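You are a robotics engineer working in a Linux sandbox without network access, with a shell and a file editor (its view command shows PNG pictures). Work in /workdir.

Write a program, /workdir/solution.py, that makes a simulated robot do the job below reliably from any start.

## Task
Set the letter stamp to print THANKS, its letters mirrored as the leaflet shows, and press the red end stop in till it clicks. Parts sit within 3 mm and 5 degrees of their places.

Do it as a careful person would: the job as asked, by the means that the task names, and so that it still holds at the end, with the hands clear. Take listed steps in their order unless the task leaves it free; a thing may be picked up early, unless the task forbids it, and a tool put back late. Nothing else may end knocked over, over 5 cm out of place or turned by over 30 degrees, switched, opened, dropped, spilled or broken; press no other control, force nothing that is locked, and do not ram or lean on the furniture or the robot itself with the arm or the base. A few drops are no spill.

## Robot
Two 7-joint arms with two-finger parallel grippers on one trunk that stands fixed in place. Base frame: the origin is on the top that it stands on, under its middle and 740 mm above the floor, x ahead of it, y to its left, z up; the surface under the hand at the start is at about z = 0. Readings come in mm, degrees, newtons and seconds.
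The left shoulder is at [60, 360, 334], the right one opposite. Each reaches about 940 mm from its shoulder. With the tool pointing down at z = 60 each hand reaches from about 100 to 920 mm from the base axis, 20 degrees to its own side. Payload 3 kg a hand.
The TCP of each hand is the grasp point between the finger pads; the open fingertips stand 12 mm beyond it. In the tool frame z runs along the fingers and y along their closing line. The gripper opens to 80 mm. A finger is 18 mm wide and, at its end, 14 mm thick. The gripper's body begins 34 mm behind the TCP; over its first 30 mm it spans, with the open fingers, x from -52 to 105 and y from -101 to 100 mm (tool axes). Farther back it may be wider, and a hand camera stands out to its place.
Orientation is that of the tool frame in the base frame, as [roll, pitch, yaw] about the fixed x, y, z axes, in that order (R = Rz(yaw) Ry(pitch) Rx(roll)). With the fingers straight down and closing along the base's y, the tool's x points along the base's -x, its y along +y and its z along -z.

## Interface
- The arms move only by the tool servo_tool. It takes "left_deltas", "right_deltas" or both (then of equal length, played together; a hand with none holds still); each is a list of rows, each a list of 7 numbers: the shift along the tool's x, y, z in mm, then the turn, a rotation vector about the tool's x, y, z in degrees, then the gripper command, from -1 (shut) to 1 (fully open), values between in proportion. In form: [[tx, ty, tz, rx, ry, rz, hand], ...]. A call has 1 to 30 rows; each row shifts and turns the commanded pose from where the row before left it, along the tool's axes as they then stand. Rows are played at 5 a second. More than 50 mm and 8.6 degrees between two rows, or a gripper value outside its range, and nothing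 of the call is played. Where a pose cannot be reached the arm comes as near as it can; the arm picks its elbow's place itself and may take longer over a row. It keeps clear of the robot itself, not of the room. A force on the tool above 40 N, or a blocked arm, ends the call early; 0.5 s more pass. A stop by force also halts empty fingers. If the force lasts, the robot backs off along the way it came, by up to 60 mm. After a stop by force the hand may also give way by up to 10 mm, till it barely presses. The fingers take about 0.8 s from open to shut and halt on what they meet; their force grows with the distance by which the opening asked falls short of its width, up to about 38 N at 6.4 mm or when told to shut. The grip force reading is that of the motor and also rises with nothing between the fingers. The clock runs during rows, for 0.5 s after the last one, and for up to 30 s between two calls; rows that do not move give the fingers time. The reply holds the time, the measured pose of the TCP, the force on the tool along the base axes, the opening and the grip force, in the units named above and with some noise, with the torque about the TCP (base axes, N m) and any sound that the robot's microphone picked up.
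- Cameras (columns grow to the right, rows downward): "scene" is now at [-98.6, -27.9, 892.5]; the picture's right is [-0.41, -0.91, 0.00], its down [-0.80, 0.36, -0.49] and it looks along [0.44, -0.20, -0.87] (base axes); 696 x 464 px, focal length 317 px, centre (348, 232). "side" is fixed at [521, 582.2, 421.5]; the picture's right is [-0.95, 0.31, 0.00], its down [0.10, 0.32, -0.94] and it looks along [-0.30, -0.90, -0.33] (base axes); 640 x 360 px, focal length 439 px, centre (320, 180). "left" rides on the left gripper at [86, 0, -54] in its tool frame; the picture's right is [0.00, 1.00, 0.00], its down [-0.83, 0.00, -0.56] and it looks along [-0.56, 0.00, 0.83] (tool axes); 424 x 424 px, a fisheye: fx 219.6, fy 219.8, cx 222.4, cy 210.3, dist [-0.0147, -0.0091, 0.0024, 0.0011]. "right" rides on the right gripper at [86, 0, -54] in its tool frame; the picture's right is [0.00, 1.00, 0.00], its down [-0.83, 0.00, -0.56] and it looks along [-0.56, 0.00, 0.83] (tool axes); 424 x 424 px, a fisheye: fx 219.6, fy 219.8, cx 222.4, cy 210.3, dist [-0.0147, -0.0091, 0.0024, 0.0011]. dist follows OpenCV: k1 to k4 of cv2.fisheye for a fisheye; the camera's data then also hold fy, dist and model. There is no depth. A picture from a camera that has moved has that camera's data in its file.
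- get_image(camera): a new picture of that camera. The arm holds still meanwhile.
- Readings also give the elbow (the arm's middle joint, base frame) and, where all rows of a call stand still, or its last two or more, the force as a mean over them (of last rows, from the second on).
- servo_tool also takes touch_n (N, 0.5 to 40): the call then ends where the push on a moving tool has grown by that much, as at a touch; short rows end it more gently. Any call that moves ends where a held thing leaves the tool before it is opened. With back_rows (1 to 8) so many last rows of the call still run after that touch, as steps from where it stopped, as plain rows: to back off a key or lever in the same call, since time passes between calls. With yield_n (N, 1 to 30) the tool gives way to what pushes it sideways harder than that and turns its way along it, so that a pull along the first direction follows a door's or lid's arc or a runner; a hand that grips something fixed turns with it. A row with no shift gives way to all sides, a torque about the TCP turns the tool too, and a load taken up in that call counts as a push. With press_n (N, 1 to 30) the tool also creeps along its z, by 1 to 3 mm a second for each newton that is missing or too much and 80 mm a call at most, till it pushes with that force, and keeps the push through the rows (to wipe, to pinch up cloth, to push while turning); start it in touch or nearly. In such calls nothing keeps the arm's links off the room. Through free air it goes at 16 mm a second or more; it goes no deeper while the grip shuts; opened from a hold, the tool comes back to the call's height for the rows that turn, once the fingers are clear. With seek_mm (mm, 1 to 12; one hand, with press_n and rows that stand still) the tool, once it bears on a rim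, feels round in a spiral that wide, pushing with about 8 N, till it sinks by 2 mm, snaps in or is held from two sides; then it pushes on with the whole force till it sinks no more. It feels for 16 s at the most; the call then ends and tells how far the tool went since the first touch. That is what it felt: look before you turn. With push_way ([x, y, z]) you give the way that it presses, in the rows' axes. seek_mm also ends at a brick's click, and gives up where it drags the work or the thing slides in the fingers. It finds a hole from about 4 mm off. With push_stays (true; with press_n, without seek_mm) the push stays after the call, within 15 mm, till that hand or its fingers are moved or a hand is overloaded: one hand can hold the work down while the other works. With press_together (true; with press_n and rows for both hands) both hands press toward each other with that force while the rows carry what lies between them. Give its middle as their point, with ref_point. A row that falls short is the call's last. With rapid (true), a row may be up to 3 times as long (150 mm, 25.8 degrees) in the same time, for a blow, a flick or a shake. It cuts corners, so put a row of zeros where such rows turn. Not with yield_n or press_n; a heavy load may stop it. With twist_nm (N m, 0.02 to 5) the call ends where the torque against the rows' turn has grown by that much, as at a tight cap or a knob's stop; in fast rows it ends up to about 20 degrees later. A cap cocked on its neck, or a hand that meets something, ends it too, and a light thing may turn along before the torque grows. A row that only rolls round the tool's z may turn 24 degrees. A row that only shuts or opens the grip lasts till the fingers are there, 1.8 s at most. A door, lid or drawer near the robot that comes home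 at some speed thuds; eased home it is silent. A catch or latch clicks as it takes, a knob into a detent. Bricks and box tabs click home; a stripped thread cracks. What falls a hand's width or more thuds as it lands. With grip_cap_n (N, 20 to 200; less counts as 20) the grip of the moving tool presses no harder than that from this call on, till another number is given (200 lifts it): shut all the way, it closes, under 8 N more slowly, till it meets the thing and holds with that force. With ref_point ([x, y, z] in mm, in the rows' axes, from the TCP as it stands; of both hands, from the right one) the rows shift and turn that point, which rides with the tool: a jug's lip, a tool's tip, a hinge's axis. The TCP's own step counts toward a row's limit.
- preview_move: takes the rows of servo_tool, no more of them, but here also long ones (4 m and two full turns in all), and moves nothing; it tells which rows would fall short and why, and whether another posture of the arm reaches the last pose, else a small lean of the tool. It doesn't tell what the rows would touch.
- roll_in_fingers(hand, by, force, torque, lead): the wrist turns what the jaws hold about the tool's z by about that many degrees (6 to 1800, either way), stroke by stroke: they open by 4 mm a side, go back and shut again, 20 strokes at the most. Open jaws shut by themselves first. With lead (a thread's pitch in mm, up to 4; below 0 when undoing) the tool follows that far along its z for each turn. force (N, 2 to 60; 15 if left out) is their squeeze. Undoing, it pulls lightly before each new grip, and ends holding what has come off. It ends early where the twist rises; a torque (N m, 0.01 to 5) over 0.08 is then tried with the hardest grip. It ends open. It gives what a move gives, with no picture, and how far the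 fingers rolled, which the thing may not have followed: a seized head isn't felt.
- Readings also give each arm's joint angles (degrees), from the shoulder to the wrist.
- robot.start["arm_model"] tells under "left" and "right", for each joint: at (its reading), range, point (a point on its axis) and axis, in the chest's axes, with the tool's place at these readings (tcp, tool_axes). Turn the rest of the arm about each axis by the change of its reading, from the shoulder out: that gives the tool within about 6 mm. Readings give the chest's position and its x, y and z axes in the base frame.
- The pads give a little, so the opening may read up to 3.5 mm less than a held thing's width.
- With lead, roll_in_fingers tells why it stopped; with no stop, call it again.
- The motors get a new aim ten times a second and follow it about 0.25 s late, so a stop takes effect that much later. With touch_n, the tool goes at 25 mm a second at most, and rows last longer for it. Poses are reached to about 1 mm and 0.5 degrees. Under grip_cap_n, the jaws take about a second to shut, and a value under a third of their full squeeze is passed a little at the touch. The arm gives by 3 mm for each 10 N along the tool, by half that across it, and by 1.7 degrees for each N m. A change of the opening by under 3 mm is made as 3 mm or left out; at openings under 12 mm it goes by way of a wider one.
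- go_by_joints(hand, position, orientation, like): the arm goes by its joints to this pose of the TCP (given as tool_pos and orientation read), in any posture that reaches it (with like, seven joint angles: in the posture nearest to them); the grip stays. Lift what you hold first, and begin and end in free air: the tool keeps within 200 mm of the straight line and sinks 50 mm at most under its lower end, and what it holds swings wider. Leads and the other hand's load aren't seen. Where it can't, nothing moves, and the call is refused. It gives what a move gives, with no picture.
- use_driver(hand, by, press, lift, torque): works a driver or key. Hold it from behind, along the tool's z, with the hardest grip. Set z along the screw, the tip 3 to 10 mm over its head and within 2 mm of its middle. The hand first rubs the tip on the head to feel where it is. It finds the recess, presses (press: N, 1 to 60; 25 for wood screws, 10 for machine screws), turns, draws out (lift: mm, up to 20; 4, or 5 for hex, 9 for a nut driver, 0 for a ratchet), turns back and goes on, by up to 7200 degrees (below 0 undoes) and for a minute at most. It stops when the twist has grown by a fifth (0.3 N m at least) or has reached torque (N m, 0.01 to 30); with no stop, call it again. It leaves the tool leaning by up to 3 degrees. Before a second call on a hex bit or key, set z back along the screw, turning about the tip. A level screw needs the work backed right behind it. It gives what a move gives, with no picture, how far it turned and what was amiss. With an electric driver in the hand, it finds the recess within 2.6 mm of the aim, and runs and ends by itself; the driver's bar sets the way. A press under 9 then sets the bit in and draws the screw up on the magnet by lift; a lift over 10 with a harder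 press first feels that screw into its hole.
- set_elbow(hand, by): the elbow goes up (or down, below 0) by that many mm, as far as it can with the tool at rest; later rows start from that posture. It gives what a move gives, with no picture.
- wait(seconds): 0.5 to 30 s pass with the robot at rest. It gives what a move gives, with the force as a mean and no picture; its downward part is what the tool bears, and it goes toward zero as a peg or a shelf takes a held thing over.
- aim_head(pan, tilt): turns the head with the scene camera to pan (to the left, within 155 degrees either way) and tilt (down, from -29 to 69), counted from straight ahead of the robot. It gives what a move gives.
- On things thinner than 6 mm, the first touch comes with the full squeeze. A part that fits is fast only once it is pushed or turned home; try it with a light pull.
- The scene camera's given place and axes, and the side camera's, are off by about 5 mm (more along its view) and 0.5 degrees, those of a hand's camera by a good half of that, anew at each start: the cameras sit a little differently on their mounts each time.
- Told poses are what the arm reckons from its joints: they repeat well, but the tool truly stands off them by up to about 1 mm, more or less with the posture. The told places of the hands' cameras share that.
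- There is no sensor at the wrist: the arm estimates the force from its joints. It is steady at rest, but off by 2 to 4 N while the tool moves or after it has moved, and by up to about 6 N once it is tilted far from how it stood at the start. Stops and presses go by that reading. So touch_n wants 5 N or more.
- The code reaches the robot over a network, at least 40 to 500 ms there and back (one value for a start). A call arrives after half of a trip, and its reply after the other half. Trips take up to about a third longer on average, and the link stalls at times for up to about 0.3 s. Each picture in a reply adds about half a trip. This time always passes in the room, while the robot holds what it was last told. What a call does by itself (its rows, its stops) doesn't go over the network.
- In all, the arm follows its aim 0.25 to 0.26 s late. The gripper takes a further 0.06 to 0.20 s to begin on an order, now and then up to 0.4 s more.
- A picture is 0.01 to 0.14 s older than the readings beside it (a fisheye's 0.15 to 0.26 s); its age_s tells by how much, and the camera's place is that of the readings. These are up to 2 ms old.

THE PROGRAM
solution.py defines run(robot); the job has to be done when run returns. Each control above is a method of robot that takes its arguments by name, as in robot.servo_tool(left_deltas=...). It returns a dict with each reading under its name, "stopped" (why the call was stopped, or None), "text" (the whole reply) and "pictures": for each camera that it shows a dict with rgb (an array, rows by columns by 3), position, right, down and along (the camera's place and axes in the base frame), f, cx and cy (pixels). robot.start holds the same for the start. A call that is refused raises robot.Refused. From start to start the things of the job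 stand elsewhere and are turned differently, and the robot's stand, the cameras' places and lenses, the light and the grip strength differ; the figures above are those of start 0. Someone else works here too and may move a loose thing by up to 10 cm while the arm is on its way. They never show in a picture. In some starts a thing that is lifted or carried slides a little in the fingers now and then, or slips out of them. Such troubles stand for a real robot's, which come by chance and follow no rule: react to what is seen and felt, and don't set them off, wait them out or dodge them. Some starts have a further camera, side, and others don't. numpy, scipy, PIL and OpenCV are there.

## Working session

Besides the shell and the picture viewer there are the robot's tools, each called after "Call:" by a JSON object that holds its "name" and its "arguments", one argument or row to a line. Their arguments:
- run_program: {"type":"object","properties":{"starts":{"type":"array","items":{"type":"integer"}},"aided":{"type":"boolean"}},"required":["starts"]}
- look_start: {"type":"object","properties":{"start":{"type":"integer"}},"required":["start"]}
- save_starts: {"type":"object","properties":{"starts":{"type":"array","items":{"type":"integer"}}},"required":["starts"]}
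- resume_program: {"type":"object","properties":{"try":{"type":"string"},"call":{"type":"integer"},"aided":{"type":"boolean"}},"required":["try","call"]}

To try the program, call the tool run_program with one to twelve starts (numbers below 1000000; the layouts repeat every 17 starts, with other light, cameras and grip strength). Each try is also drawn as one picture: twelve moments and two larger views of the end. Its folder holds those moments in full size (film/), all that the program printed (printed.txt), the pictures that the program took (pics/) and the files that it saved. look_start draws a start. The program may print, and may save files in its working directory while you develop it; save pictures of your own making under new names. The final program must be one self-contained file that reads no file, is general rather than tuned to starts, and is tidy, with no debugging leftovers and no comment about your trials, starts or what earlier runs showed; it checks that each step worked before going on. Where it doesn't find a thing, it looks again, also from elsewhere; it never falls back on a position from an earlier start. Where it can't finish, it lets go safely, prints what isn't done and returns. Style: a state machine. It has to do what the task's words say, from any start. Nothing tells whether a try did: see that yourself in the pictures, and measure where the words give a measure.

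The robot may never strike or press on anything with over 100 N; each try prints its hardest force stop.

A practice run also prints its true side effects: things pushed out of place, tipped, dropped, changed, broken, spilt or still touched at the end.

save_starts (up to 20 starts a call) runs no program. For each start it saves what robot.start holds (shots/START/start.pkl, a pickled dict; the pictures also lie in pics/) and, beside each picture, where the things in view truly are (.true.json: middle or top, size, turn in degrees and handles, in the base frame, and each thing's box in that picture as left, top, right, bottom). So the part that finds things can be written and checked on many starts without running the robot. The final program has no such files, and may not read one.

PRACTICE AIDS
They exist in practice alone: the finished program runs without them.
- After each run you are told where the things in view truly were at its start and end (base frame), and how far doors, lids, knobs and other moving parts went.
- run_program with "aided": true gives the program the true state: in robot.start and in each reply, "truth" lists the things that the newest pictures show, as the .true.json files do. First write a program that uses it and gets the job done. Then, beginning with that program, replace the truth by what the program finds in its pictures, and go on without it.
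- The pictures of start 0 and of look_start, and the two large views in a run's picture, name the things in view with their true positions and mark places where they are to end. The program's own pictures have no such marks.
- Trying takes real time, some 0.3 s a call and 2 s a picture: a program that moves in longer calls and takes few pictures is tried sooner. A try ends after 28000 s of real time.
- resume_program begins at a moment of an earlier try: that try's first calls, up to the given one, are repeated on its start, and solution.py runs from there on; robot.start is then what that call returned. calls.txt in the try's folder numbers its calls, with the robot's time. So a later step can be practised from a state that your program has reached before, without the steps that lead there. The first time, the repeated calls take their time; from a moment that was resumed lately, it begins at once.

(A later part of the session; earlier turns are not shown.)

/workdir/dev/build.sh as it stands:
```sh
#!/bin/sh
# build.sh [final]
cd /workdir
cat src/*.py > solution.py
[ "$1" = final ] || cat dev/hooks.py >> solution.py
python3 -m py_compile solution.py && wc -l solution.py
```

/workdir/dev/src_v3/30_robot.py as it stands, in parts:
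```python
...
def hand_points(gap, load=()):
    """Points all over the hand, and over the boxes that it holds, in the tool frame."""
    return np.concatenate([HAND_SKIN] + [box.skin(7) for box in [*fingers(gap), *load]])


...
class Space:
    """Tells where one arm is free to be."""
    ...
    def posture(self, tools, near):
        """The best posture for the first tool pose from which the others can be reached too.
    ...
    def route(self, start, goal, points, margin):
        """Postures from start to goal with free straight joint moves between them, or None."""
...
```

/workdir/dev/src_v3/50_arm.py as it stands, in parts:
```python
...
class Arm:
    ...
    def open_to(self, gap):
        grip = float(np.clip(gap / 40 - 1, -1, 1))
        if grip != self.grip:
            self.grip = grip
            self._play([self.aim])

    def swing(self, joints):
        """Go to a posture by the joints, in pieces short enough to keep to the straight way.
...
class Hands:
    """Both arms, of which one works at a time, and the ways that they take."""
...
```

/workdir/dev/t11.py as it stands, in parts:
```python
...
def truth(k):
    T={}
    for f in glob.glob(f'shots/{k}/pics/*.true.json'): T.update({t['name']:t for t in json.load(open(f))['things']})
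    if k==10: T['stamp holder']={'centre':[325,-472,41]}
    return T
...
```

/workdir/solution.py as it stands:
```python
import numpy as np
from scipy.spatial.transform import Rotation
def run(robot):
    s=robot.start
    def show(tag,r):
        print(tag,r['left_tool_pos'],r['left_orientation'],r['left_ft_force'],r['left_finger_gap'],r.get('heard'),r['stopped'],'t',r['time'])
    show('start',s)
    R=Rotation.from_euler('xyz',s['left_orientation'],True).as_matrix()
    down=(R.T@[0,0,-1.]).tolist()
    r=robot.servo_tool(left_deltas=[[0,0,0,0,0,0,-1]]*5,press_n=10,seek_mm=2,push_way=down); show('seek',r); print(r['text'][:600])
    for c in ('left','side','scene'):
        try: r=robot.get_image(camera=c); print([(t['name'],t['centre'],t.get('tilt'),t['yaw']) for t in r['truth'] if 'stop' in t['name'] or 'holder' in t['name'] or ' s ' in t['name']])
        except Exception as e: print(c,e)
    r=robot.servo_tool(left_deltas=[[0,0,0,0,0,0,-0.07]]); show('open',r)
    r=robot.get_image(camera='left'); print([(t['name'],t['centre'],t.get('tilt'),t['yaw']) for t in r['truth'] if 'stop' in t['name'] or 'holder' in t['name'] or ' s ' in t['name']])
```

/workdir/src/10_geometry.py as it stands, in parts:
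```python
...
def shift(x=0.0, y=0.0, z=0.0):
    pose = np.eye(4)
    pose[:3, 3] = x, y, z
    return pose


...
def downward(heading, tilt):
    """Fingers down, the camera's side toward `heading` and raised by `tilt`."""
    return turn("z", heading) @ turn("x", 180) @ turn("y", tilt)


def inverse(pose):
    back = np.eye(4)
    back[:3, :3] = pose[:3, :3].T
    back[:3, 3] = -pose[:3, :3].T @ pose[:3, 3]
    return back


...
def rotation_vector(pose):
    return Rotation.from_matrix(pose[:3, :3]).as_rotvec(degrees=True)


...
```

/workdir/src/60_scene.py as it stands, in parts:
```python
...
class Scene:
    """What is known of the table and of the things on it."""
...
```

```bash
cd /workdir && cat src/80_job.py dev/hooks.py
```

```text
# ---------------------------------------------------------------- the job

class State(Enum):
    CALIBRATE = auto()
    FIND_STAMP = auto()
    SURVEY = auto()
    CHOOSE = auto()
    SEARCH = auto()
    REVIEW = auto()
    FETCH = auto()
    APPROACH = auto()
    GRIP = auto()
    CARRY = auto()
    SET_DOWN = auto()
    AIM = auto()
    LOWER = auto()
    CLOSE_UP = auto()
    CHECK_ROW = auto()
    PRESS = auto()
    INSPECT = auto()
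    RECOVER = auto()
    WITHDRAW = auto()
    DONE = auto()


class Job:
    """The state machine: each state is a method that returns the next state."""

    MOST_SETBACKS = 16
    MOST_STEPS = 300
    TOUCH = 10.0
    HARDEST_PRESS = 32.0
    SLOT_DEPTH = RIM - SLOT_FLOOR
    # How the aim at the slot is varied from try to try, along the slot and across it.
    LETTER_AIMS = ((0, 0), (-3, 0.8), (-9, -0.8))
    STOP_AIMS = ((0, 0), (-1.2, 0.4), (1.2, -0.4))
    SEARCH_HEIGHTS = (260, 220, 300)
    # Places for the camera: in the base frame to find the stamp, then in the bench's frame.
    FIRST_LOOKOUTS = ((290, -100), (290, -30), (330, 120), (200, -150), (300, 300))
    SURVEY_LOOKOUTS = ((-200, -30), (0, -30), (200, -30))
    MORE_LOOKOUTS = ((0, -200), (200, -170), (-200, -190), (-200, 130), (0, 90), (200, 90),
                     (280, 0), (-320, 0), (-300, 280), (280, 260))

    def __init__(self, robot):
        self.scene = Scene()
        self.hands = Hands(robot, self.scene)
        self.wanted = [self.scene.parts[name] for name in (*WORD, STOP)]
        self.plan = None
        self.hold = None  # the tool's pose in the frame of the part that it holds
        self.way_out = None  # a clear pose straight back from where the hand is at work
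        self.last_seen = None  # where a part that has gone missing was last
        self.searches = 0  # how often the next part has been sought in vain
        self.approaches = 0  # how often the way down to it has proved too narrow
        self.misses = 0  # how often the part in hand has not gone into the slot
        self.mishap = False  # whether the holder may have been disturbed since it was last seen
        self.clicked = False
        self.faults = ["the stamp is not inspected"]

    def run(self):
        state, setbacks = State.CALIBRATE, 0
        for step in itertools.count():
            if state is State.DONE:
                break
            if step > self.MOST_STEPS or setbacks > self.MOST_SETBACKS:
                state = State.WITHDRAW
            try:
                state = getattr(self, state.name.lower())()
            except Setback as setback:
                print(f"{state.name}: {setback}")
                setbacks += 1
                self.mishap |= state not in (State.CHOOSE, State.APPROACH, State.GRIP)
                state = State.DONE if state is State.WITHDRAW else State.RECOVER
        faults = [f"the {part.title} is not set" for part in self.wanted[len(self.scene.row):]]
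        faults += [] if self.clicked else ["the end stop has not clicked"]
        if faults or self.faults:
            print(f"Not done: {'; '.join(faults or self.faults)}.")
        else:
            print(f"Done: the stamp is set to {WORD} and its end stop has clicked.")

    @property
    def arm(self):
        return self.hands.working

    @property
    def next_part(self):
        return self.wanted[len(self.scene.row)]

    @property
    def load(self):
        """The box of the part in hand, in the tool's frame."""
        return self.plan.part.bounds.moved(inverse(self.hold))

    def look_at_table(self, point, height):
        view = self.hands.look_from((*point[:2], height))
        if view:
            self.scene.notice(view)
        return view

    def check_hold(self):
        if not self.arm.holding:
            raise Setback(f"the {self.plan.part.title} has slipped out")

    def in_slot_by(self, x, y, z):
        """The tool's pose that has the part in hand so far from its place."""
        return self.scene.stamp @ shift(x, y, z) @ self.plan.part.place() @ self.hold

    def hover(self):
        """Bring the hand over the part that is to be picked."""
        self.hands.work_with(self.plan.side)
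        self.arm.open_to(self.plan.pick.opening)
        self.hands.travel(self.arm, self.plan.pick.posture)

    def leave(self):
        """Back out of where the hand is at work."""
        self.arm.go(self.way_out, speed=60)
        self.way_out = None

    def let_go(self):
        self.arm.open_to(self.plan.put.opening)
        self.hold = None
        self.leave()

    # -- the states

    def calibrate(self):
        for arm in self.hands.arms.values():
            for _ in range(3):
                mount, share = find_mount(arm.picture(), arm.gap)
                if share > 0.6:
                    arm.mount = mount
                    break
        self.arm.go(shift(z=max(0, 360 - self.arm.tool[2, 3])) @ self.arm.aim)
        return State.FIND_STAMP

    def find_stamp(self):
        scene, views = self.scene, []
        for x, y in self.FIRST_LOOKOUTS:
            scene.bench = None
            view = self.hands.look_from((x, y, 430), headings=(180, 210, 150))
            if not view:
                continue
            views.append(view)
            bench, score = find_holder(views, ((120, 620), (-700, 600)))
            if score < 0.6:
                continue
            scene.bench = bench if bench[0, 1] > 0 else bench @ turn("z", 180)
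            view = self.hands.look_from((*bench[:2, 3], 400))
            if not view:
                continue
            views.append(view)
            bench, share = fit_holder(view, scene.bench, (5, 5, 0, 0, 0, 3), (5, 3, 2, 1.5))
            leaflet, score = find_leaflet(views, bench)
            if share > 0.7 and score > 0.5:
                scene.bench, scene.stamp = bench, orient_holder(view, bench)
                scene.leaflet = leaflet
                return State.SURVEY
        raise Setback("the holder and the leaflet were not found")

    def survey(self):
        for x, y in self.SURVEY_LOOKOUTS:
            self.look_at_table(carry(self.scene.bench, (x, y, 0)), 290)
        return State.CHOOSE

    def choose(self):
        if self.mishap:
            return State.REVIEW
        if self.scene.row == self.wanted:
            return State.INSPECT if self.clicked else State.PRESS
        part = self.next_part
        if part.pose is None:
            return State.SEARCH if self.searches < len(self.SEARCH_HEIGHTS) else State.WITHDRAW
        self.plan = plan_for(self.hands, part)
        if self.plan is None:
            self.last_seen, part.pose = part.pose[:3, 3], None
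            self.scene.strays.append(self.last_seen)
            for arm in self.hands.arms.values():
                arm.shunned.clear()
            raise Setback(f"no grip reaches the {part.title}")
        return State.APPROACH

    def search(self):
        """Look at whatever has not been made out yet, then from ever more places."""
        scene, part = self.scene, self.next_part
        lookouts = [carry(scene.bench, (x, y, 0))
                    for x, y in self.SURVEY_LOOKOUTS + self.MORE_LOOKOUTS]
        if self.last_seen is not None:
            lookouts = sorted([self.last_seen, *lookouts],
                              key=lambda point: np.linalg.norm(point - self.last_seen))
        height, visited = self.SEARCH_HEIGHTS[self.searches], []
        self.searches += 1
        while part.pose is None:
            strays = [stray for stray in scene.strays
                      if all(np.linalg.norm(stray - point) > 25 for point in visited)]
            if strays:
                visited.append(min(strays, key=lambda p: np.linalg.norm(p - self.arm.tool[:3, 3])))
                self.look_at_table(visited[-1], 170) or self.look_at_table(visited[-1], 240)
            elif lookouts:
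                self.look_at_table(lookouts.pop(0), height)
            else:
                raise Setback(f"the {part.title} was not found")
        self.searches = 0
        return State.CHOOSE

    def review(self):
        """After a mishap, see how the row sits and whether a lost part lies on the holder."""
        scene, self.mishap = self.scene, False
        view = self.look_at_table(scene.stamp[:3, 3], 240)
        if not view or not scene.follow_stamp(view):
            return State.CHOOSE
        unseen = scene.follow_row(view)
        if scene.row and not scene.in_place(scene.row[-1], scene.row[-1].pose):
            scene.row.pop()
        lost = scene.find_lost(view, unseen) if scene.missing() else None
        if lost is None:
            return State.CHOOSE
        self.plan = Planner(self.hands, scene.missing()[0]).off_the_holder(lost)
        return State.FETCH if self.plan else State.CHOOSE

    def fetch(self):
        """Go for a part that lies anyhow on the holder; it is looked at once it is on the table."""
        self.hover()
        return State.GRIP

    def approach(self):
        """Hover over the part, and see that it still lies there and the way down is free."""
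        scene, plan, part = self.scene, self.plan, self.plan.part
        self.hover()
        view = self.arm.look()
        self.last_seen, part.seen_from = plan.pose[:3, 3], np.inf
        scene.notice(view)
        if part.pose is not None and part.seen_from == np.inf:
            scene.find_again(view, part)
        if part.pose is None or part.seen_from == np.inf:
            if part.pose is not None:
                self.arm.shunned.append(plan.pick.hover)
            part.pose = None
            scene.notice(view)
            return State.CHOOSE
        pose = min((part.pose @ twin for twin in part.twins), key=lambda p: apart(p, plan.pose)[1])
        distance, angle = apart(pose, plan.pose)
        pick = distance < 10 and angle < 15 and Planner(self.hands, part, tight=True).station(
            plan.side, pose, plan.grip, self.arm.joints, leeway=min(3, 1 + self.approaches / 2))
        if not pick:
            self.approaches += 1
            return State.CHOOSE
        self.plan, self.approaches = plan._replace(pose=pose, pick=pick), 0
        return State.GRIP

    def grip(self):
        arm, part, pick = self.arm, self.plan.part, self.plan.pick
        arm.open_to(pick.opening)
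        self.way_out = pick.hover
        arm.go(between(pick.tool, pick.hover, min(1, 45 / apart(pick.tool, pick.hover)[0])),
               speed=70)
        arm.go(pick.tool, speed=25, touch=self.TOUCH)
        arm.open_to(0)
        if not 2 * part.body.half.min() - 4 < arm.gap < self.plan.grip.width + 3:
            raise Setback(f"the fingers missed the {part.title}")
        hold = inverse(self.plan.pose) @ arm.tool
        self.hold = hold @ shift(y=inverse(hold)[1, 3])  # the fingers centre the part
        part.pose, self.misses = None, 0
        self.leave()
        return State.CARRY

    def carry(self):
        self.check_hold()
        self.hands.travel(self.arm, self.plan.put.posture, [self.load])
        self.check_hold()
        return State.AIM if self.plan.rest is None else State.SET_DOWN

    def set_down(self):
        arm, put = self.arm, self.plan.put
        self.way_out = put.hover
        arm.go(between(put.tool, put.hover, min(1, 30 / apart(put.tool, put.hover)[0])), speed=70)
        arm.move(put.tool, speed=15, touch=self.TOUCH)
        self.check_hold()
        self.let_go()
        self.last_seen = self.plan.rest[:3, 3]
        self.scene.strays.append(self.last_seen)
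        self.scene.notice(arm.look())
        return State.CHOOSE

    def aim(self):
        """Over the slot, see how the part sits in the fingers and where the slot is."""
        arm, plan = self.arm, self.plan
        view = arm.look()
        self.check_hold()
        hold = find_hold(view, plan.part, arm.tool, self.hold)
        if hold is None:
            raise Setback(f"the {plan.part.title} is not seen between the fingers")
        self.hold = hold
        self.scene.follow_stamp(view, [self.load.moved(arm.tool, 1.0)])
        put = Planner(self.hands, plan.part, tight=True).station(
            plan.side, self.scene.stamp @ plan.part.place(), plan.grip._replace(hold=hold),
            arm.joints, leeway=1.0)
        if put is None or apart(put.tool, plan.put.tool)[1] > 15:
            raise Setback(f"the {plan.part.title} has slid too far in the fingers")
        self.plan = plan._replace(put=put)
        return State.LOWER

    def lower(self):
        """Lower the part into the slot: a letter short of its place, the stop's peg in its hole."""
        arm, part, row = self.arm, self.plan.part, self.scene.row
        pads = carry(self.hold, PAD_CORNERS)
        over_rim = self.SLOT_DEPTH + 2.5
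        lowest = max(0.5, self.SLOT_DEPTH - HALF_HEIGHT + 1 - pads[:, 2].min())
        aims = self.STOP_AIMS if part.name == STOP else self.LETTER_AIMS
        last_x, y = aims[self.misses]
        if part.name == STOP:
            x = -2.5
        else:
            last_x -= 3 + max(0, pads[:, 0].max() - part.width / 2)
            last_x -= self.scene.slack(row[-1]) if row else 0
            x = last_x = max(last_x, part.width / 2 - ROW_END - part.place()[0, 3])
        self.way_out, arm.heard = self.in_slot_by(x, y, Planner.SLOT_LIFT), ""
        arm.go(self.in_slot_by(x, y, 36), speed=40)
        arm.take_bearings()
        if not arm.move(self.in_slot_by(x, y, over_rim), speed=20, touch=self.TOUCH):
            if last_x != x:
                arm.move(self.in_slot_by(last_x, y, over_rim), speed=5, touch=self.TOUCH)
            arm.move(self.in_slot_by(last_x, y, lowest), speed=8, touch=15)
        self.check_hold()
        pose = arm.tool @ inverse(self.hold)
        if pose[2, 3] > RIM + HALF_HEIGHT - 3.5:
            self.leave()
            self.misses += 1
            if self.misses < len(aims):
                return State.AIM
            raise Setback(f"the {part.title} does not go into the slot")
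        if part.name != STOP:
            return State.CLOSE_UP
        part.pose = pose
        self.let_go()
        return State.CHECK_ROW

    def close_up(self):
        """Slide the letter up to the row, with the pads kept behind its front."""
        arm, part = self.arm, self.plan.part
        overhang = carry(self.hold, PAD_CORNERS)[:, 0].max() - part.width / 2 + 1
        if overhang > 0:
            pose, back = arm.tool @ inverse(self.hold), -(overhang + 1.5) * self.scene.stamp[:3, 0]
            arm.open_to(self.plan.put.opening)
            arm.go(shift(*back) @ arm.aim, speed=10)
            arm.open_to(0)
            self.check_hold()
            self.hold = inverse(pose) @ arm.tool
        height = (arm.aim @ inverse(self.hold))[2, 3] - SLOT_FLOOR - HALF_HEIGHT
        arm.move(self.in_slot_by(1.0, 0, height), speed=5, touch=self.TOUCH)
        self.way_out = shift(z=Planner.SLOT_LIFT - height) @ arm.aim
        part.pose = arm.tool @ inverse(self.hold)
        self.let_go()
        return State.CHECK_ROW

    def check_row(self):
        scene, part = self.scene, self.plan.part
        view = self.arm.look()
        scene.follow_stamp(view)
        self.last_seen, part.pose = part.pose[:3, 3], scene.find_in_slot(view, part)
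        if not scene.in_place(part, part.pose):
            raise Setback(f"the {part.title} is not seen in its place")
        scene.row.append(part)
        print(f"The {part.title} is in the slot.")
        return State.CHOOSE

    def press(self):
        """Press the stop down with the shut fingers, harder and harder till it clicks."""
        scene, stop = self.scene, self.scene.parts[STOP]
        sounds = self.arm.heard

        def fingertips_at(height, heading):
            return (scene.stamp @ stop.place() @ shift(-4, 0, HALF_HEIGHT + height)
                    @ downward(heading, 0) @ shift(z=-PAD_CORNERS[:, 2].max()))

        hover = self.hands.go_to_any([fingertips_at(40, heading) for heading in (0, 180)], 45)
        if hover is None:
            raise Setback("no hand reaches the end stop")
        arm, heading = self.arm, 0 if hover[:3, 0] @ scene.stamp[:3, 0] > 0 else 180
        scene.follow_stamp(arm.look())
        arm.open_to(0)
        self.way_out, arm.heard = hover, sounds
        arm.go(fingertips_at(14, heading), speed=25, touch=self.TOUCH, rest=2)
        unloaded = arm.force[2]
        for height in [9, 5, *range(2, -20, -2)]:
            stopped = arm.move(fingertips_at(height, heading), speed=6, rest=2)
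            push, proud = arm.force[2] - unloaded, arm.tool[2, 3] - fingertips_at(0, heading)[2, 3]
            self.clicked = proud < 2.5 and ("snap" in arm.heard or "click" in arm.heard)
            if stopped or (self.clicked and push > 10) or push > (
                    self.HARDEST_PRESS if proud < 8 else 15):
                break
        self.leave()
        if not self.clicked:
            if proud > 2.5:
                scene.row.pop().pose[2, 3] += proud
            raise Setback(f"the end stop stands {proud:.0f} mm proud and has not clicked")
        return State.INSPECT

    def inspect(self):
        """See from above that every part sits in its place."""
        scene, doubted = self.scene, self.wanted
        for x in (0, 40, -40):
            view = doubted and self.hands.look_from(carry(scene.stamp, (x, 0, 240)))
            if view and scene.follow_stamp(view):
                doubted = [part for part in doubted
                           if not scene.in_place(part, scene.find_in_slot(view, part))]
        self.faults = [f"the {part.title} is not seen in its place" for part in doubted]
        return State.WITHDRAW

    def recover(self):
        """Back away, and have a part that is still in the fingers set down on the table."""
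        arm = self.arm
        if self.hold is not None and not arm.holding:
            self.hold, self.last_seen = None, arm.tool[:3, 3]
        if self.hold is None and arm.holding:
            arm.open_to(arm.gap + 8)
        way_out, self.way_out = self.way_out, None
        if way_out is not None:
            arm.move(way_out, touch=20)
        if self.hold is None:
            return State.FIND_STAMP if self.scene.leaflet is None else State.CHOOSE
        plan, tilt = self.plan, tilt_of(self.plan.pick.tool)
        for put, rest in Planner(self.hands, plan.part).places(
                arm.side, plan.grip, tilt, tilt, arm.tool[:3, 3], arm.joints):
            self.plan = plan._replace(put=put, rest=rest)
            return State.CARRY
        raise Setback(f"there is no room to set the {plan.part.title} down")

    def withdraw(self):
        """Leave nothing in the fingers, and the hand clear of the table's things."""
        if self.recover() is State.CARRY:
            self.carry()
            self.set_down()
        if self.scene.bench is not None:
            self.hands.travel(self.arm, PARKED)
        return State.DONE


def run(robot):
    Job(robot).run()


# ---- development only
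import pickle, time, traceback
np.set_printoptions(suppress=True, precision=1, linewidth=200)
_LOG = open('trace.txt', 'w'); _VIEWS = []; _JOB = []
def _say(*a): print(*a, file=_LOG, flush=True)
def _fmt(T): return f'{T[:3,3]}{rotation_vector(T)}'
_n0 = Arm._note
def _note(self, reply):
    r = _n0(self, reply); J = _JOB[0]
    h = ' '.join(l for l in reply['text'].splitlines() if 'heard' in l)
    if h: h += str([k for k in reply if 'heard' in k or 'sound' in k])
    t = self.tool; rel = carry(inverse(J.scene.stamp), t[:3,3]) if J.scene.stamp is not None else t[:3,3]
    _say(f"   #{_CALLS[0]} t{reply['time']:.0f} {self.side[0]} {t[:3,3]} rel{rel} h{heading_of(t):.0f} t{tilt_of(t):.0f} gap{self.gap:.1f} F{self.force} q{self.joints.round().astype(int).tolist()}", h, ('STOP ' + r) if r else '')
    return r
Arm._note = _note
_l0 = Arm.look
def _look(self):
    pics = []; p0 = self.picture
    def grab():
        pics.append(p0()); return pics[-1]
    self.picture = grab
    v = _l0(self); del self.picture; J = _JOB[0]
    _VIEWS.append(dict(call=_CALLS[0], picture=pics[0], tool=self.tool, mount=self.mount, gap=self.gap, side=self.side, hold=J.hold, part=J.plan and J.plan.part.name,
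        bench=J.scene.bench, stamp=J.scene.stamp, leaflet=J.scene.leaflet, poses={n: None if p.pose is None else p.pose.copy() for n, p in J.scene.parts.items()}, row=[p.name for p in J.scene.row], state=_STATE[0],
        joints={s: a.joints for s, a in J.hands.arms.items()}, strays=list(J.scene.strays)))
    _say(f'   look {len(_VIEWS)-1} (call {_CALLS[0]})'); return v
Arm.look = _look
_STATE = ['']; _CALLS = [0]
def _wrap(name):
    f = getattr(Job, name)
    def g(self):
        _STATE[0] = name; _say(name.upper(), f'cpu{time.process_time():.0f}')
        try: r = f(self)
        except Setback as e: _say('  SETBACK', e); raise
        if r in (State.APPROACH, State.FETCH):
            p = self.plan; _say('  plan', p.part.name, p.side, 'stage' if p.rest is not None else 'slot', 'tilt', round(tilt_of(p.pick.tool)), p.pose[:3,3], round(heading_of(p.pose)), 'up', p.pose[2,:3], '->', p.put.tool[:3,3], round(tilt_of(p.put.tool)))
        if name in ('survey', 'search', 'set_down', 'review'): _say('  known', {n: (*p.pose[:3,3].round().tolist(), round(heading_of(p.pose))) for n, p in self.scene.parts.items() if p.pose is not None and p not in self.scene.row}, 'strays', self.scene.strays)
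        return r
    setattr(Job, name, g)
for _s in State:
    if _s is not State.DONE: _wrap(_s.name.lower())
_s0 = Scene.find_in_slot
def _fis(self, view, part, *a):
    p = _s0(self, view, part, *a); _say('  inslot', part.name, None if p is None else _fmt(inverse(self.stamp @ part.place()) @ p)); return p
Scene.find_in_slot = _fis
_h0 = find_hold
def find_hold(view, part, tool, hold):
    h = _h0(view, part, tool, hold)
    _say('  hold change', part.name, None if h is None else _fmt(hold @ inverse(h))); return h
_f0 = fit_holder
def fit_holder(view, stamp, *a):
    r = _f0(view, stamp, *a); _say('  holder', r[0][:3,3], f'{heading_of(r[0]):.2f} share {r[1]:.2f}'); return r
_r0 = refine
def refine(*a, **k):
    m = _r0(*a, **k)
    if _STATE[0] not in ('survey', 'search', 'approach'): _say(f'    refine {m.part.name} {a[1].score:.2f}->{m.score:.2f}')
    return m
class _Counting:
    def __init__(self, robot): self._r = robot
    def __getattr__(self, k):
        v = getattr(self._r, k)
        if not callable(v) or k == 'Refused': return v
        def g(*a, **kw):
            _CALLS[0] += 1
            try: return v(*a, **kw)
            except self._r.Refused as e: _say('   REFUSED', k, str(e)[:120]); raise
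        return g
def run(robot):
    job = Job(_Counting(robot)); _JOB.append(job)
    try: job.run()
    finally: pickle.dump(_VIEWS, open('views.pkl', 'wb'))
```

```bash
cd /workdir && dev/build.sh && cp -r src dev/src_v4 && cat dev/t11.py dev/t29.py dev/data.py && ls shots/13 shots/13/pics runs | head -80
```

```text
1973 solution.py
exec(open('dev/data.py').read())
import json,time,types
def truth(k):
    T={}
    for f in glob.glob(f'shots/{k}/pics/*.true.json'): T.update({t['name']:t for t in json.load(open(f))['things']})
    if k==10: T['stamp holder']={'centre':[325,-472,41]}
    return T
def scene_of(k):
    T=truth(k); sc=Scene(); sc.bench=sc.stamp=level(*T['stamp holder']['centre'][:2],-90)
    lf=T['stamp leaflet']; sc.leaflet=level(*lf['centre'][:2],lf['yaw'])@shift(0,-96)
    for n,t in T.items():
        if 'block' in n: sc.parts[n[7].upper()].pose=level(*t['centre'][:2],t['yaw'],12)
        if 'stop' in n: sc.parts[STOP].pose=level(*t['centre'][:2],t['yaw'],8)@shift(-5)@turn('y',-90)
    return sc
def fake(sc):
    arms={s:types.SimpleNamespace(joints=PARKED,side=s,shuns=lambda t:False) for s in SIDES}
    return types.SimpleNamespace(scene=sc,arms=arms,working=arms['left'])
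if __name__=='__main__':
  for k in map(int,sys.argv[1:]):
    sc=scene_of(k); H=fake(sc); arms=H.arms; active='left'; line=f'{k}:'; t0=time.time()
    for n in [*WORD,STOP]:
        p=sc.parts[n]
        if p.pose is None: line+=f' {n[0]}?'; continue
        for step in range(4):
            pl=plan_for(H,p)
            if pl is None: line+=f' {n[0]}:NONE'; break
            line+=f' {pl.part.name[0]}:{pl.side[0]}{tilt_of(pl.pick.tool):.0f}'+('*' if pl.rest is not None else '')+('n' if pl.pick.opening<pl.grip.width+10 else '')+('^' if abs(pl.pick.hover[2,3]-pl.pick.tool[2,3]-100)>1 else '')
            arms[active].joints=PARKED; active=pl.side; arms[active].joints=pl.put.posture; H.working=arms[active]
            if pl.rest is None: break
            pl.part.pose=pl.rest
        p.pose=sc.stamp@p.place(); sc.row.append(p)
    print(line,f'{time.time()-t0:.0f}s',flush=True)
exec(open('dev/data.py').read())
V=load('011_start302'); d=V[16]; sc=scene_from(d); part=sc.parts['N']; pose=part.pose
for side in SIDES:
  print(side)
  for tilt in (-18,0,10,20,30):
    row=[]
    for h in (122,137,152,167,182,197,212,-58,-43,-28,-13,2,17,32):
        tool=padded_at((*pose[:2,3],21),h,tilt); out=''
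        sp=Space(side,sc.obstacles(without=(part,)),PARKED); pts=hand_points(42)
        P=carry(tool,pts)
        env=min(b.distance(P).min() for b in sp.boxes); st=min(b.distance(P).min() for b in robot_stand(0))
        J=postures(side,tool); ar=sp.arm_room(J).max() if len(J) else -99
        row.append(f'{h}:{env:.0f}/{st:.0f}/{ar:.0f}')
    print(tilt,' '.join(row))
import sys,pickle,glob; sys.path.insert(0,'dev')
from cam import tile,save,grid
for f in sorted(glob.glob('src/*.py')): exec(compile(open(f).read(),f,"exec"))
np.set_printoptions(suppress=True,precision=2,linewidth=200)
def toolpose(st,s):
    T=shift(*st[s+'_tool_pos']); T[:3,:3]=Rotation.from_euler('xyz',st[s+'_orientation'],True).as_matrix(); return T
def screens_(tool,gap): return [b.moved(tool,1.5) for b in HAND_BODY[:2]+fingers(gap)]
MOUNTS=pickle.load(open('dev/mounts.pkl','rb'))
RUNS=['005_start14','005_start3','005_start7']
def views():
    for run in RUNS:
        T,log=pickle.load(open(f'runs/{run}/log.pkl','rb'))
        for tag,s,p,st in log:
            tool=toolpose(st,s); yield run,T,tag,s,View(p,tool@MOUNTS[run,s],screens_(tool,80)),tool
def rect(v,pose,w,h,res):
    u,vv=np.meshgrid((np.arange(int(w/res))+.5)*res-w/2,(np.arange(int(h/res))+.5)*res-h/2)
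    return v.sample(v.pixels(carry(pose,np.stack([u,-vv,0*u],-1))))
def u8(im): return np.clip(im,0,255).astype(np.uint8)
def load(run): return pickle.load(open(f'runs/{run}/views.pkl','rb'))
def view_of(d): return View(d['picture'],d['tool']@d['mount'],[b.moved(d['tool'],0.7) for b in HAND_BODY[:2]+fingers(d['gap']+2)])
def scene_from(d):
    sc=Scene(); sc.bench,sc.stamp,sc.leaflet=d['bench'],d['stamp'],d['leaflet']
    for n,p in d['poses'].items(): sc.parts[n].pose=p
    sc.row=[sc.parts[n] for n in d['row']]; sc.strays=list(d.get('strays',[])); return sc
def fmt(T): return f'{T[:3,3]}{rotation_vector(T)}'
runs:
002_start10
003_start0
004_start0
005_start14
005_start3
005_start7
006_start9
007_start102
007_start103
007_start106
007_start112
008_start103
009_start102
010_start200
010_start201
010_start202
010_start203
010_start204
010_start205
010_start206
010_start207
010_start208
010_start209
010_start210
010_start211
011_start200
011_start207
011_start210
011_start300
011_start301
011_start302
011_start307
011_start314
011_start315
011_start316
012_start307

shots/13:
pics
start.pkl

shots/13/pics:
000_left.json
000_left.png
000_left.true.json
000_right.json
000_right.png
000_right.true.json
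000_scene.json
000_scene.png
000_scene.true.json
000_side.json
000_side.png
000_side.true.json
```

Call:
{"name": "look_start", "arguments": {
  "start": 13
}}

```text
time: 0.0
left_tool_pos: [483.0, -46.1, 391.8]
left_orientation: [180.0, 0.0, 180.0]
left_ft_force: [0.0, 0.0, 0.0]
left_moment: [0.0, 0.0, 0.0]
left_finger_gap: 80.0
left_grip_force: 0.1
left_joint angles: [35.2, 4.7, 9.0, 103.8, -0.8, 71.5, 44.4]
left_elbow: [139.8, 287.9, 642.1]
right_tool_pos: [280.5, -435.9, 394.9]
right_orientation: [180.0, 0.0, -179.9]
right_ft_force: [0.0, 0.0, 0.0]
right_moment: [0.0, 0.0, 0.0]
right_finger_gap: 80.0
right_grip_force: 0.1
right_joint angles: [-11.0, -63.4, -5.5, 157.7, -5.0, 85.6, -13.1]
right_elbow: [-183.0, -320.8, 549.1]
chest position: [-0.1, -0.1, 334.0]
chest axes: [[1.0, 0.0004, 0.0], [-0.0004, 1.0, 0.0], [0.0, 0.0, 1.0]]
head pan, tilt: [-44.0, 56.6]
pictures: runs/013_start13/pics/000_scene.png, runs/013_start13/pics/000_right.png, runs/013_start13/pics/000_left.png, runs/013_start13/pics/000_side.png
```

View /workdir/runs/013_start13/pics/000_scene.png

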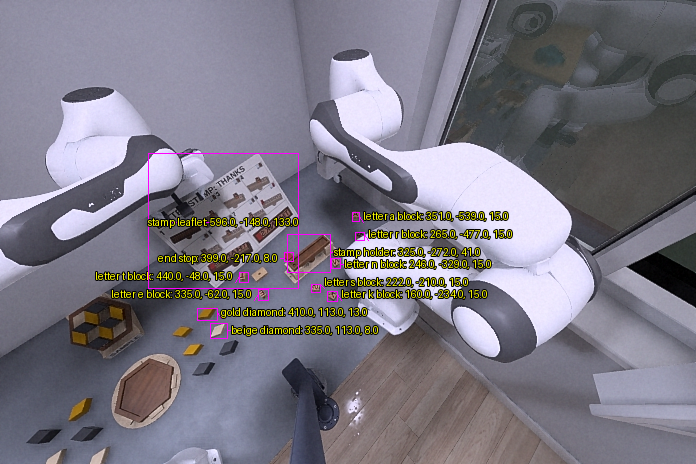

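```bash
cd /workdir && python3 dev/t29.py; cat > dev/t30.py <<'E'
exec(open('dev/t11.py').read().split("if __name__")[0])
for k in range(17):
    T=truth(k); h=T['stamp holder']['centre'][:2]
    print(k,h,' '.join(f"{n[7].upper() if 'block' in n else 'stop'}({t['centre'][0]:.0f},{t['centre'][1]:.0f},{t['yaw']:.0f})" for n,t in T.items() if 'block' in n or 'stop' in n))
E
python3 dev/t30.py
```

```text
left
-18 122:-20/-7/-20 137:-13/-4/-22 152:3/14/-14 167:15/-7/-30 182:9/-21/-40 197:0/-21/-40 212:-7/-7/-75 -58:-20/13/6 -43:-19/32/20 -28:-18/56/16 -13:-15/66/14 2:-14/69/14 17:-17/69/15 32:-21/66/17
0 122:-18/1/-1 137:-18/14/11 152:-9/29/27 167:3/8/38 182:5/-2/36 197:1/-2/14 212:-5/7/-18 -58:-18/1/-1 -43:-18/14/11 -28:-9/36/27 -13:-8/50/38 2:-12/51/36 17:-13/52/38 32:-14/50/36
10 122:-22/7/14 137:-21/24/28 152:-14/38/28 167:-6/23/27 182:-4/18/27 197:-6/18/27 212:-6/23/18 -58:-19/-4/-13 -43:-15/4/-8 -28:-3/25/4 -13:-8/40/-1 2:-8/40/-5 17:-8/40/-5 32:-8/40/-1
20 122:-20/14/3 137:-20/34/17 152:-19/48/13 167:-13/39/11 182:-13/36/11 197:-13/36/12 212:-13/39/13 -58:-20/-8/-21 -43:-13/-6/-25 -28:4/10/-18 -13:5/27/-37 2:5/26/-48 17:-0/26/-49 32:-7/27/-38
30 122:-22/19/-99 137:-22/41/-99 152:-22/60/-99 167:-22/54/-2 182:-21/54/-3 197:-22/54/-2 212:-18/54/-2 -58:-18/-10/-23 -43:-11/-18/-37 -28:6/-8/-38 -13:12/12/-64 2:8/15/-88 17:-1/15/-88 32:-8/13/-65
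right
-18 122:-20/-7/-20 137:-13/-4/-22 152:3/14/-99 167:15/-7/-99 182:9/-21/-99 197:0/-21/-99 212:-7/-7/-99 -58:-20/13/23 -43:-19/32/20 -28:-18/56/16 -13:-15/66/14 2:-14/69/14 17:-17/69/15 32:-21/66/17
0 122:-18/1/-1 137:-18/14/11 152:-9/29/27 167:3/8/41 182:5/-2/41 197:1/-2/41 212:-5/7/41 -58:-18/1/-1 -43:-18/14/11 -28:-9/36/27 -13:-8/50/41 2:-12/51/41 17:-13/52/41 32:-14/50/41
10 122:-22/7/14 137:-21/24/28 152:-14/38/28 167:-6/23/27 182:-4/18/27 197:-6/18/27 212:-6/23/29 -58:-19/-4/-13 -43:-15/4/-8 -28:-3/25/4 -13:-8/40/-99 2:-8/40/-99 17:-8/40/-99 32:-8/40/-10
20 122:-20/14/21 137:-20/34/17 152:-19/48/13 167:-13/39/11 182:-13/36/11 197:-13/36/12 212:-13/39/13 -58:-20/-8/-21 -43:-13/-6/-25 -28:4/10/-99 -13:5/27/-99 2:5/26/-99 17:-0/26/-99 32:-7/27/-99
30 122:-22/19/-4 137:-22/41/7 152:-22/60/-0 167:-22/54/-2 182:-21/54/-3 197:-22/54/-2 212:-18/54/-2 -58:-18/-10/-23 -43:-11/-18/-37 -28:6/-8/-99 -13:12/12/-99 2:8/15/-99 17:-1/15/-99 32:-8/13/-99
0 [325.0, -172.0] T(189,-255,-29) H(254,-324,-157) A(427,-137,-96) N(414,-225,54) K(340,-370,7) S(410,-317,27) stop(393,58,105) R(265,-377,-86) E(335,38,-96)
1 [275.0, -222.0] T(228,-48,-57) H(364,-178,53) A(393,-290,151) N(151,-219,151) K(288,-384,23) S(129,-26,39) stop(128,-147,-29) R(215,-427,-86) E(285,-12,-96)
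2 [325.0, -172.0] T(250,-265,-130) H(274,-320,81) A(353,-392,2) N(217,-35,-173) K(295,-500,-81) S(249,-143,-22) stop(282,-41,11) R(265,-377,-86) E(335,38,-96)
3 [325.0, -172.0] T(205,-116,6) H(221,-392,176) A(433,-240,-32) N(278,72,-161) K(315,-375,116) S(145,-244,-48) stop(429,-136,127) R(265,-377,-86) E(335,38,-96)
4 [325.0, -272.0] T(100,-160,4) H(427,-250,84) A(424,-175,135) N(331,0,-7) K(159,-221,-93) S(305,-112,167) stop(422,-301,148) R(265,-477,-86) E(335,-62,-96)
5 [325.0, -172.0] T(438,-58,-44) H(188,-234,-22) A(271,-309,111) N(132,-139,-89) K(126,-46,-169) S(339,78,-123) stop(235,-116,56) R(265,-377,-86) E(335,38,-96)
6 [325.0, -172.0] T(460,114,-114) H(382,-321,78) A(309,-324,15) N(436,-109,-99) K(410,-378,-176) S(431,-256,-108) stop(120,13,170) R(265,-377,-86) E(335,38,-96)
7 [325.0, -172.0] T(186,-82,36) H(308,-437,-123) A(383,-345,-137) N(168,-198,37) K(432,-164,0) S(216,61,124) stop(230,-219,68) R(265,-377,-86) E(335,38,-96)
8 [325.0, -172.0] T(392,-209,46) H(307,-314,-3) A(192,-294,73) N(226,-21,-15) K(221,-188,130) S(393,-295,17) stop(202,90,-139) R(265,-377,-86) E(335,38,-96)
9 [325.0, -172.0] T(237,-246,170) H(162,-184,-130) A(442,-195,-149) N(439,55,161) K(228,-134,-146) S(335,-30,-152) stop(332,94,85) R(265,-377,-86) E(335,38,-96)
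10 [325, -472] T(161,-576,-126) H(444,-475,-37) A(418,-612,117) N(355,-218,-58) K(439,-364,73) S(219,-476,47) stop(217,-340,40) R(265,-677,-86)
11 [325.0, -172.0] T(246,-124,-128) H(193,-213,133) A(369,-476,-62) N(194,-25,-6) K(362,-35,75) S(490,62,77) stop(177,-121,100) R(265,-377,-86) E(335,38,-96)
12 [325.0, -172.0] T(468,-84,-121) H(259,-258,41) A(376,-454,59) N(471,60,-57) K(451,-151,-23) S(471,-233,-54) stop(164,-202,-128) E(335,38,-96) R(265,-377,-86)
13 [325.0, -272.0] T(440,-48,56) H(184,-437,91) A(351,-539,-140) N(246,-329,-103) K(160,-234,-74) S(222,-210,-50) stop(399,-217,2) R(265,-477,-86) E(335,-62,-96)
14 [325.0, -172.0] T(243,30,69) H(179,-204,41) A(407,-269,-8) N(236,-83,157) K(403,-136,72) S(340,88,126) stop(305,-28,77) E(335,38,-96) R(265,-377,-86)
15 [325.0, -172.0] T(352,-329,-103) H(191,-322,170) A(221,-124,-63) N(185,-58,-172) K(244,-300,-164) S(258,-211,-176) stop(294,-21,101) R(265,-377,-86)
16 [325.0, -172.0] T(146,-217,107) H(389,-178,-129) A(445,-121,102) N(111,-16,-156) K(395,-226,-73) S(397,-79,-165) stop(235,76,-165) E(335,38,-96) R(265,-377,-86)
```

```bash
cd /workdir && grep -n "plan N" -A22 runs/011_start302/trace.txt | grep -v "refine\|known" | cut -c1-260 | head -60
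```

```text
168:  plan N left stage tilt 0 [ 244.3 -328.4   12. ] 78 up [0. 0. 1.] -> [224.7 -93.8  25. ] 0
169-APPROACH cpu29
170-   #109 t184 r [ 484.8 -328.9  401.4] rel[ 55.9 159.4 401.4] h-148 t11 gap37.5 F[-1.  -0.2 -0.3] q[30, -22, -16, 130, -24, 78, -12]  
171-   #110 t186 r [ 425.  -360.1  709.5] rel[ 86.9  99.6 709.5] h180 t-15 gap37.5 F[-1.5  0.7 -0.8] q[0, -30, 0, 95, 0, 100, 0]  
172-   #111 t186 l [424.9 360.  709.1] rel[-633.1  101.2  709.1] h-180 t-15 gap37.5 F[0.5 0.6 1. ] q[0, -30, 0, 95, 0, 100, 0]  
173-   #112 t188 l [574.7 124.5 494. ] rel[-397.3  250.4  494. ] h176 t-6 gap37.5 F[-0.3  0.5  0.5] q[11, 4, 22, 91, -23, 92, 31]  
174-   #113 t190 l [ 489.7 -143.6  257.7] rel[-129.4  164.8  257.7] h165 t-7 gap37.5 F[-0.9  0.4  2.2] q[20, 38, 47, 86, -46, 83, 62]  
175-   #114 t192 l [ 244.1 -328.9  125.3] rel[ 55.3 -81.3 125.3] h168 t-0 gap37.5 F[-0.4  0.7  0.7] q[30, 69, 68, 82, -65, 72, 92]  
176-   #115 t193 l [ 244.2 -328.8  125.3] rel[ 55.2 -81.2 125.3] h168 t-0 gap37.5 F[-0.4  0.7  0.7] q[30, 69, 68, 82, -65, 72, 92]  
177-   look 16 (call 116)
178-GRIP cpu30
179-   #117 t195 l [ 244.7 -329.   104.5] rel[ 55.4 -80.7 104.5] h167 t0 gap37.5 F[-0.4  0.2  1.3] q[31, 71, 66, 82, -66, 71, 92]  
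180-  SETBACK the left arm was stopped: its aim is out of reach
181-RECOVER cpu30
182-   #118 t196 l [ 247.8 -330.8  125.3] rel[ 57.2 -77.6 125.3] h167 t0 gap37.5 F[ 0.3  1.3 -1. ] q[31, 69, 67, 81, -65, 72, 90]  
183-CHOOSE cpu30
184:  plan N right stage tilt 0 [ 247.1 -330.6   12. ] 77 up [0. 0. 1.] -> [224.7 -93.8  25. ] 0
185-APPROACH cpu42
186-   #119 t211 l [ 496.5 -144.7  272.5] rel[-128.3  171.6  272.5] h166 t-8 gap37.5 F[-1.5  0.   0.2] q[22, 35, 42, 86, -41, 80, 60]  
187-   #120 t213 l [574.8 125.4 506.4] rel[-398.2  250.6  506.4] h176 t-7 gap37.5 F[-0.1 -0.8  1.3] q[9, 3, 24, 90, -22, 91, 30]  
188-   #121 t215 l [425.5 359.5 709. ] rel[-632.6  101.8  709. ] h180 t-15 gap37.5 F[0.1 0.3 1. ] q[0, -30, 0, 95, 0, 100, 0]  
189-   #122 t216 r [ 425.3 -360.1  708.7] rel[ 87.   99.9 708.7] h180 t-15 gap37.5 F[-0.4  0.6  0.1] q[0, -30, 0, 95, 0, 100, 0]  
190-   #123 t221 r [ 550.7 -108.   562.9] rel[-164.8  225.9  562.9] h-155 t-37 gap37.5 F[-1.1 -1.5  0.1] q[-8, -20, 24, 116, 43, 58, -30]  
191-   #124 t223 r [554.6 -90.9 341.2] rel[-181.9  229.8  341.2] h-172 t-45 gap37.5 F[-1.3  0.  -0.2] q[-12, -10, 44, 137, 85, 15, -61]  
192-   #125 t225 r [ 337.9 -262.3  156.2] rel[-11.1  12.7 156.2] h-170 t-19 gap37.5 F[-0.3 -0.2  0.5] q[-15, -1, 63, 159, 126, -27, -90]  
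193-   REFUSED go_by_joints it found no way there; nothing moved
194-   #127 t231 r [ 245.9 -291.8   65.4] rel[ 18.2 -79.4  65.4] h168 t-2 gap37.5 F[-1.2  0.3 -0.1] q[-20, 6, 56, 168, 136, -6, -90]  
195-   REFUSED go_by_joints it found no way there; nothing moved
196-   #129 t238 r [ 249.2 -296.2   66.9] rel[ 22.6 -76.1  66.9] h169 t-3 gap37.5 F[-1.2  0.4  0.8] q[-21, 6, 56, 168, 135, -7, -90]  
197-   REFUSED go_by_joints it found no way there; nothing moved
198-   #131 t245 r [ 249.2 -296.2   66.9] rel[ 22.6 -76.1  66.9] h169 t-3 gap37.5 F[-1.2  0.5  0.9] q[-21, 6, 56, 168, 135, -7, -90]  
199-   REFUSED go_by_joints it found no way there; nothing moved
200-   #133 t252 r [ 249.2 -296.2   66.9] rel[ 22.6 -76.1  66.9] h169 t-3 gap37.5 F[-1.4  0.5  0.9] q[-21, 6, 56, 168, 135, -7, -90]  
201-  SETBACK the right arm has no free way
202-RECOVER cpu46
203-CHOOSE cpu46
204-  SETBACK no grip reaches the letter N
205-RECOVER cpu56
206-CHOOSE cpu56
--
218:  plan N left stage tilt 0 [ 246.7 -329.3   12. ] 77 up [0. 0. 1.] -> [224.7 -93.8  25. ] 0
219-APPROACH cpu76
220-   #142 t299 r [ 274.  -161.5  127.2] rel[-112.   -50.9  127.2] h-71 t10 gap37.5 F[-0.2  0.1  0.1] q[-52, -29, 94, 150, -143, -27, 81]  
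221-   #143 t301 r [553.9 -50.1 428.6] rel[-222.7  229.2  428.6] h-96 t-44 gap37.5 F[-2.   1.9  0.7] q[-33, -27, 61, 132, -96, 17, 54]  
222-   #144 t303 r [ 557.7 -272.7  690. ] rel[ -0.1 232.5 690. ] h-152 t-61 gap37.5 F[-0.7  1.1  1.5] q[-18, -30, 32, 113, -47, 57, 27]  
223-   #145 t305 r [ 425.5 -359.7  709. ] rel[ 86.6 100.1 709. ] h-180 t-15 gap37.5 F[-1.3  0.1  0.7] q[0, -30, 0, 95, 0, 100, 0]  
224-   #146 t306 l [424.6 360.  708.4] rel[-633.1  100.9  708.4] h180 t-15 gap37.5 F[ 0.1 -0.5  0.6] q[0, -30, 0, 95, 0, 100, 0]  
225-   #147 t309 l [574.6 126.6 503.9] rel[-399.4  250.4  503.9] h176 t-7 gap37.5 F[-1.2  0.7  0.6] q[12, 3, 21, 91, -22, 91, 30]  
226-   #148 t311 l [ 494.3 -143.2  267.4] rel[-129.8  169.4  267.4] h165 t-7 gap37.5 F[0.  0.1 0.8] q[22, 36, 43, 86, -42, 81, 60]  
227-   #149 t313 l [ 246.9 -328.8  125.1] rel[ 55.2 -78.5 125.1] h167 t0 gap37.5 F[-0.1  1.6 -0.2] q[31, 67, 65, 82, -62, 71, 90]  
228-   #150 t314 l [ 246.9 -328.7  125.1] rel[ 55.1 -78.5 125.1] h167 t0 gap37.5 F[-0.1  1.6 -0.2] q[31, 67, 65, 82, -62, 71, 90]  
229-   look 18 (call 151)
230-GRIP cpu80
231-   #152 t317 l [ 247.3 -329.8  104.7] rel[ 56.2 -78.1 104.7] h167 t0 gap37.5 F[-0.9 -0.1  1.5] q[32, 69, 63, 82, -63, 69, 90]  
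232-  SETBACK the left arm was stopped: its aim is out of reach
233-RECOVER cpu80
234-   #153 t318 l [ 247.3 -329.6  124.9] rel[ 56.  -78.1 124.9] h166 t0 gap37.5 F[ 0.4 -0.1 -1. ] q[32, 67, 64, 82, -62, 70, 89]  
235-CHOOSE cpu80
236:  plan N right stage tilt 0 [ 247.1 -330.4   12. ] 76 up [0. 0. 1.] -> [224.7 -93.8  25. ] 0
237-APPROACH cpu94
```

```bash
cd /workdir && cat > dev/e4_tail.py <<'E'

import pickle
def run(robot):
    scene=Scene(); H=Hands(robot,scene); L,R=H.arms['left'],H.arms['right']
    out=[]
    R.go(shift(z=150)@R.aim); R.swing(PARKED); L.swing(PARKED)
    def place(arm,tool):
        sp=Space(arm.side,[],PARKED); p=sp.posture([tool],arm.joints)[0]
        for w in sp.route(arm.joints,p,hand_points(arm.gap),15): arm.swing(w)
    def prev(arm,poses,tag):
        steps=[inverse(a)@b for a,b in zip([arm.aim,*poses],poses)]
        rows=[[*map(float,[*s[:3,3],*rotation_vector(s)]),0.0] for s in steps]
        try: r=robot.preview_move(**{arm.side+'_deltas':rows}); t=r['text']
        except robot.Refused as e: r={}; t='REFUSED '+str(e)
        out.append((tag,arm.side,poses,t,{k:v for k,v in r.items() if k not in('text','pictures')}))
    L.open_to(40)
    for h in (180,0,90):
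        place(L,shift(380,-250,330)@downward(h,0))
        for z in (25,100,200):
            poses=[shift(60+r,-360,z)@downward(h,0) for r in range(290,140,-5)]
            prev(L,poses,(h,z))
    pickle.dump(out,open('prev.pkl','wb'))
    for o in out[:4]: print(o[0],o[3][:900],list(o[4])[:20])
E
cat src/*.py dev/e4_tail.py > solution.py
```

```text
(no output)
```

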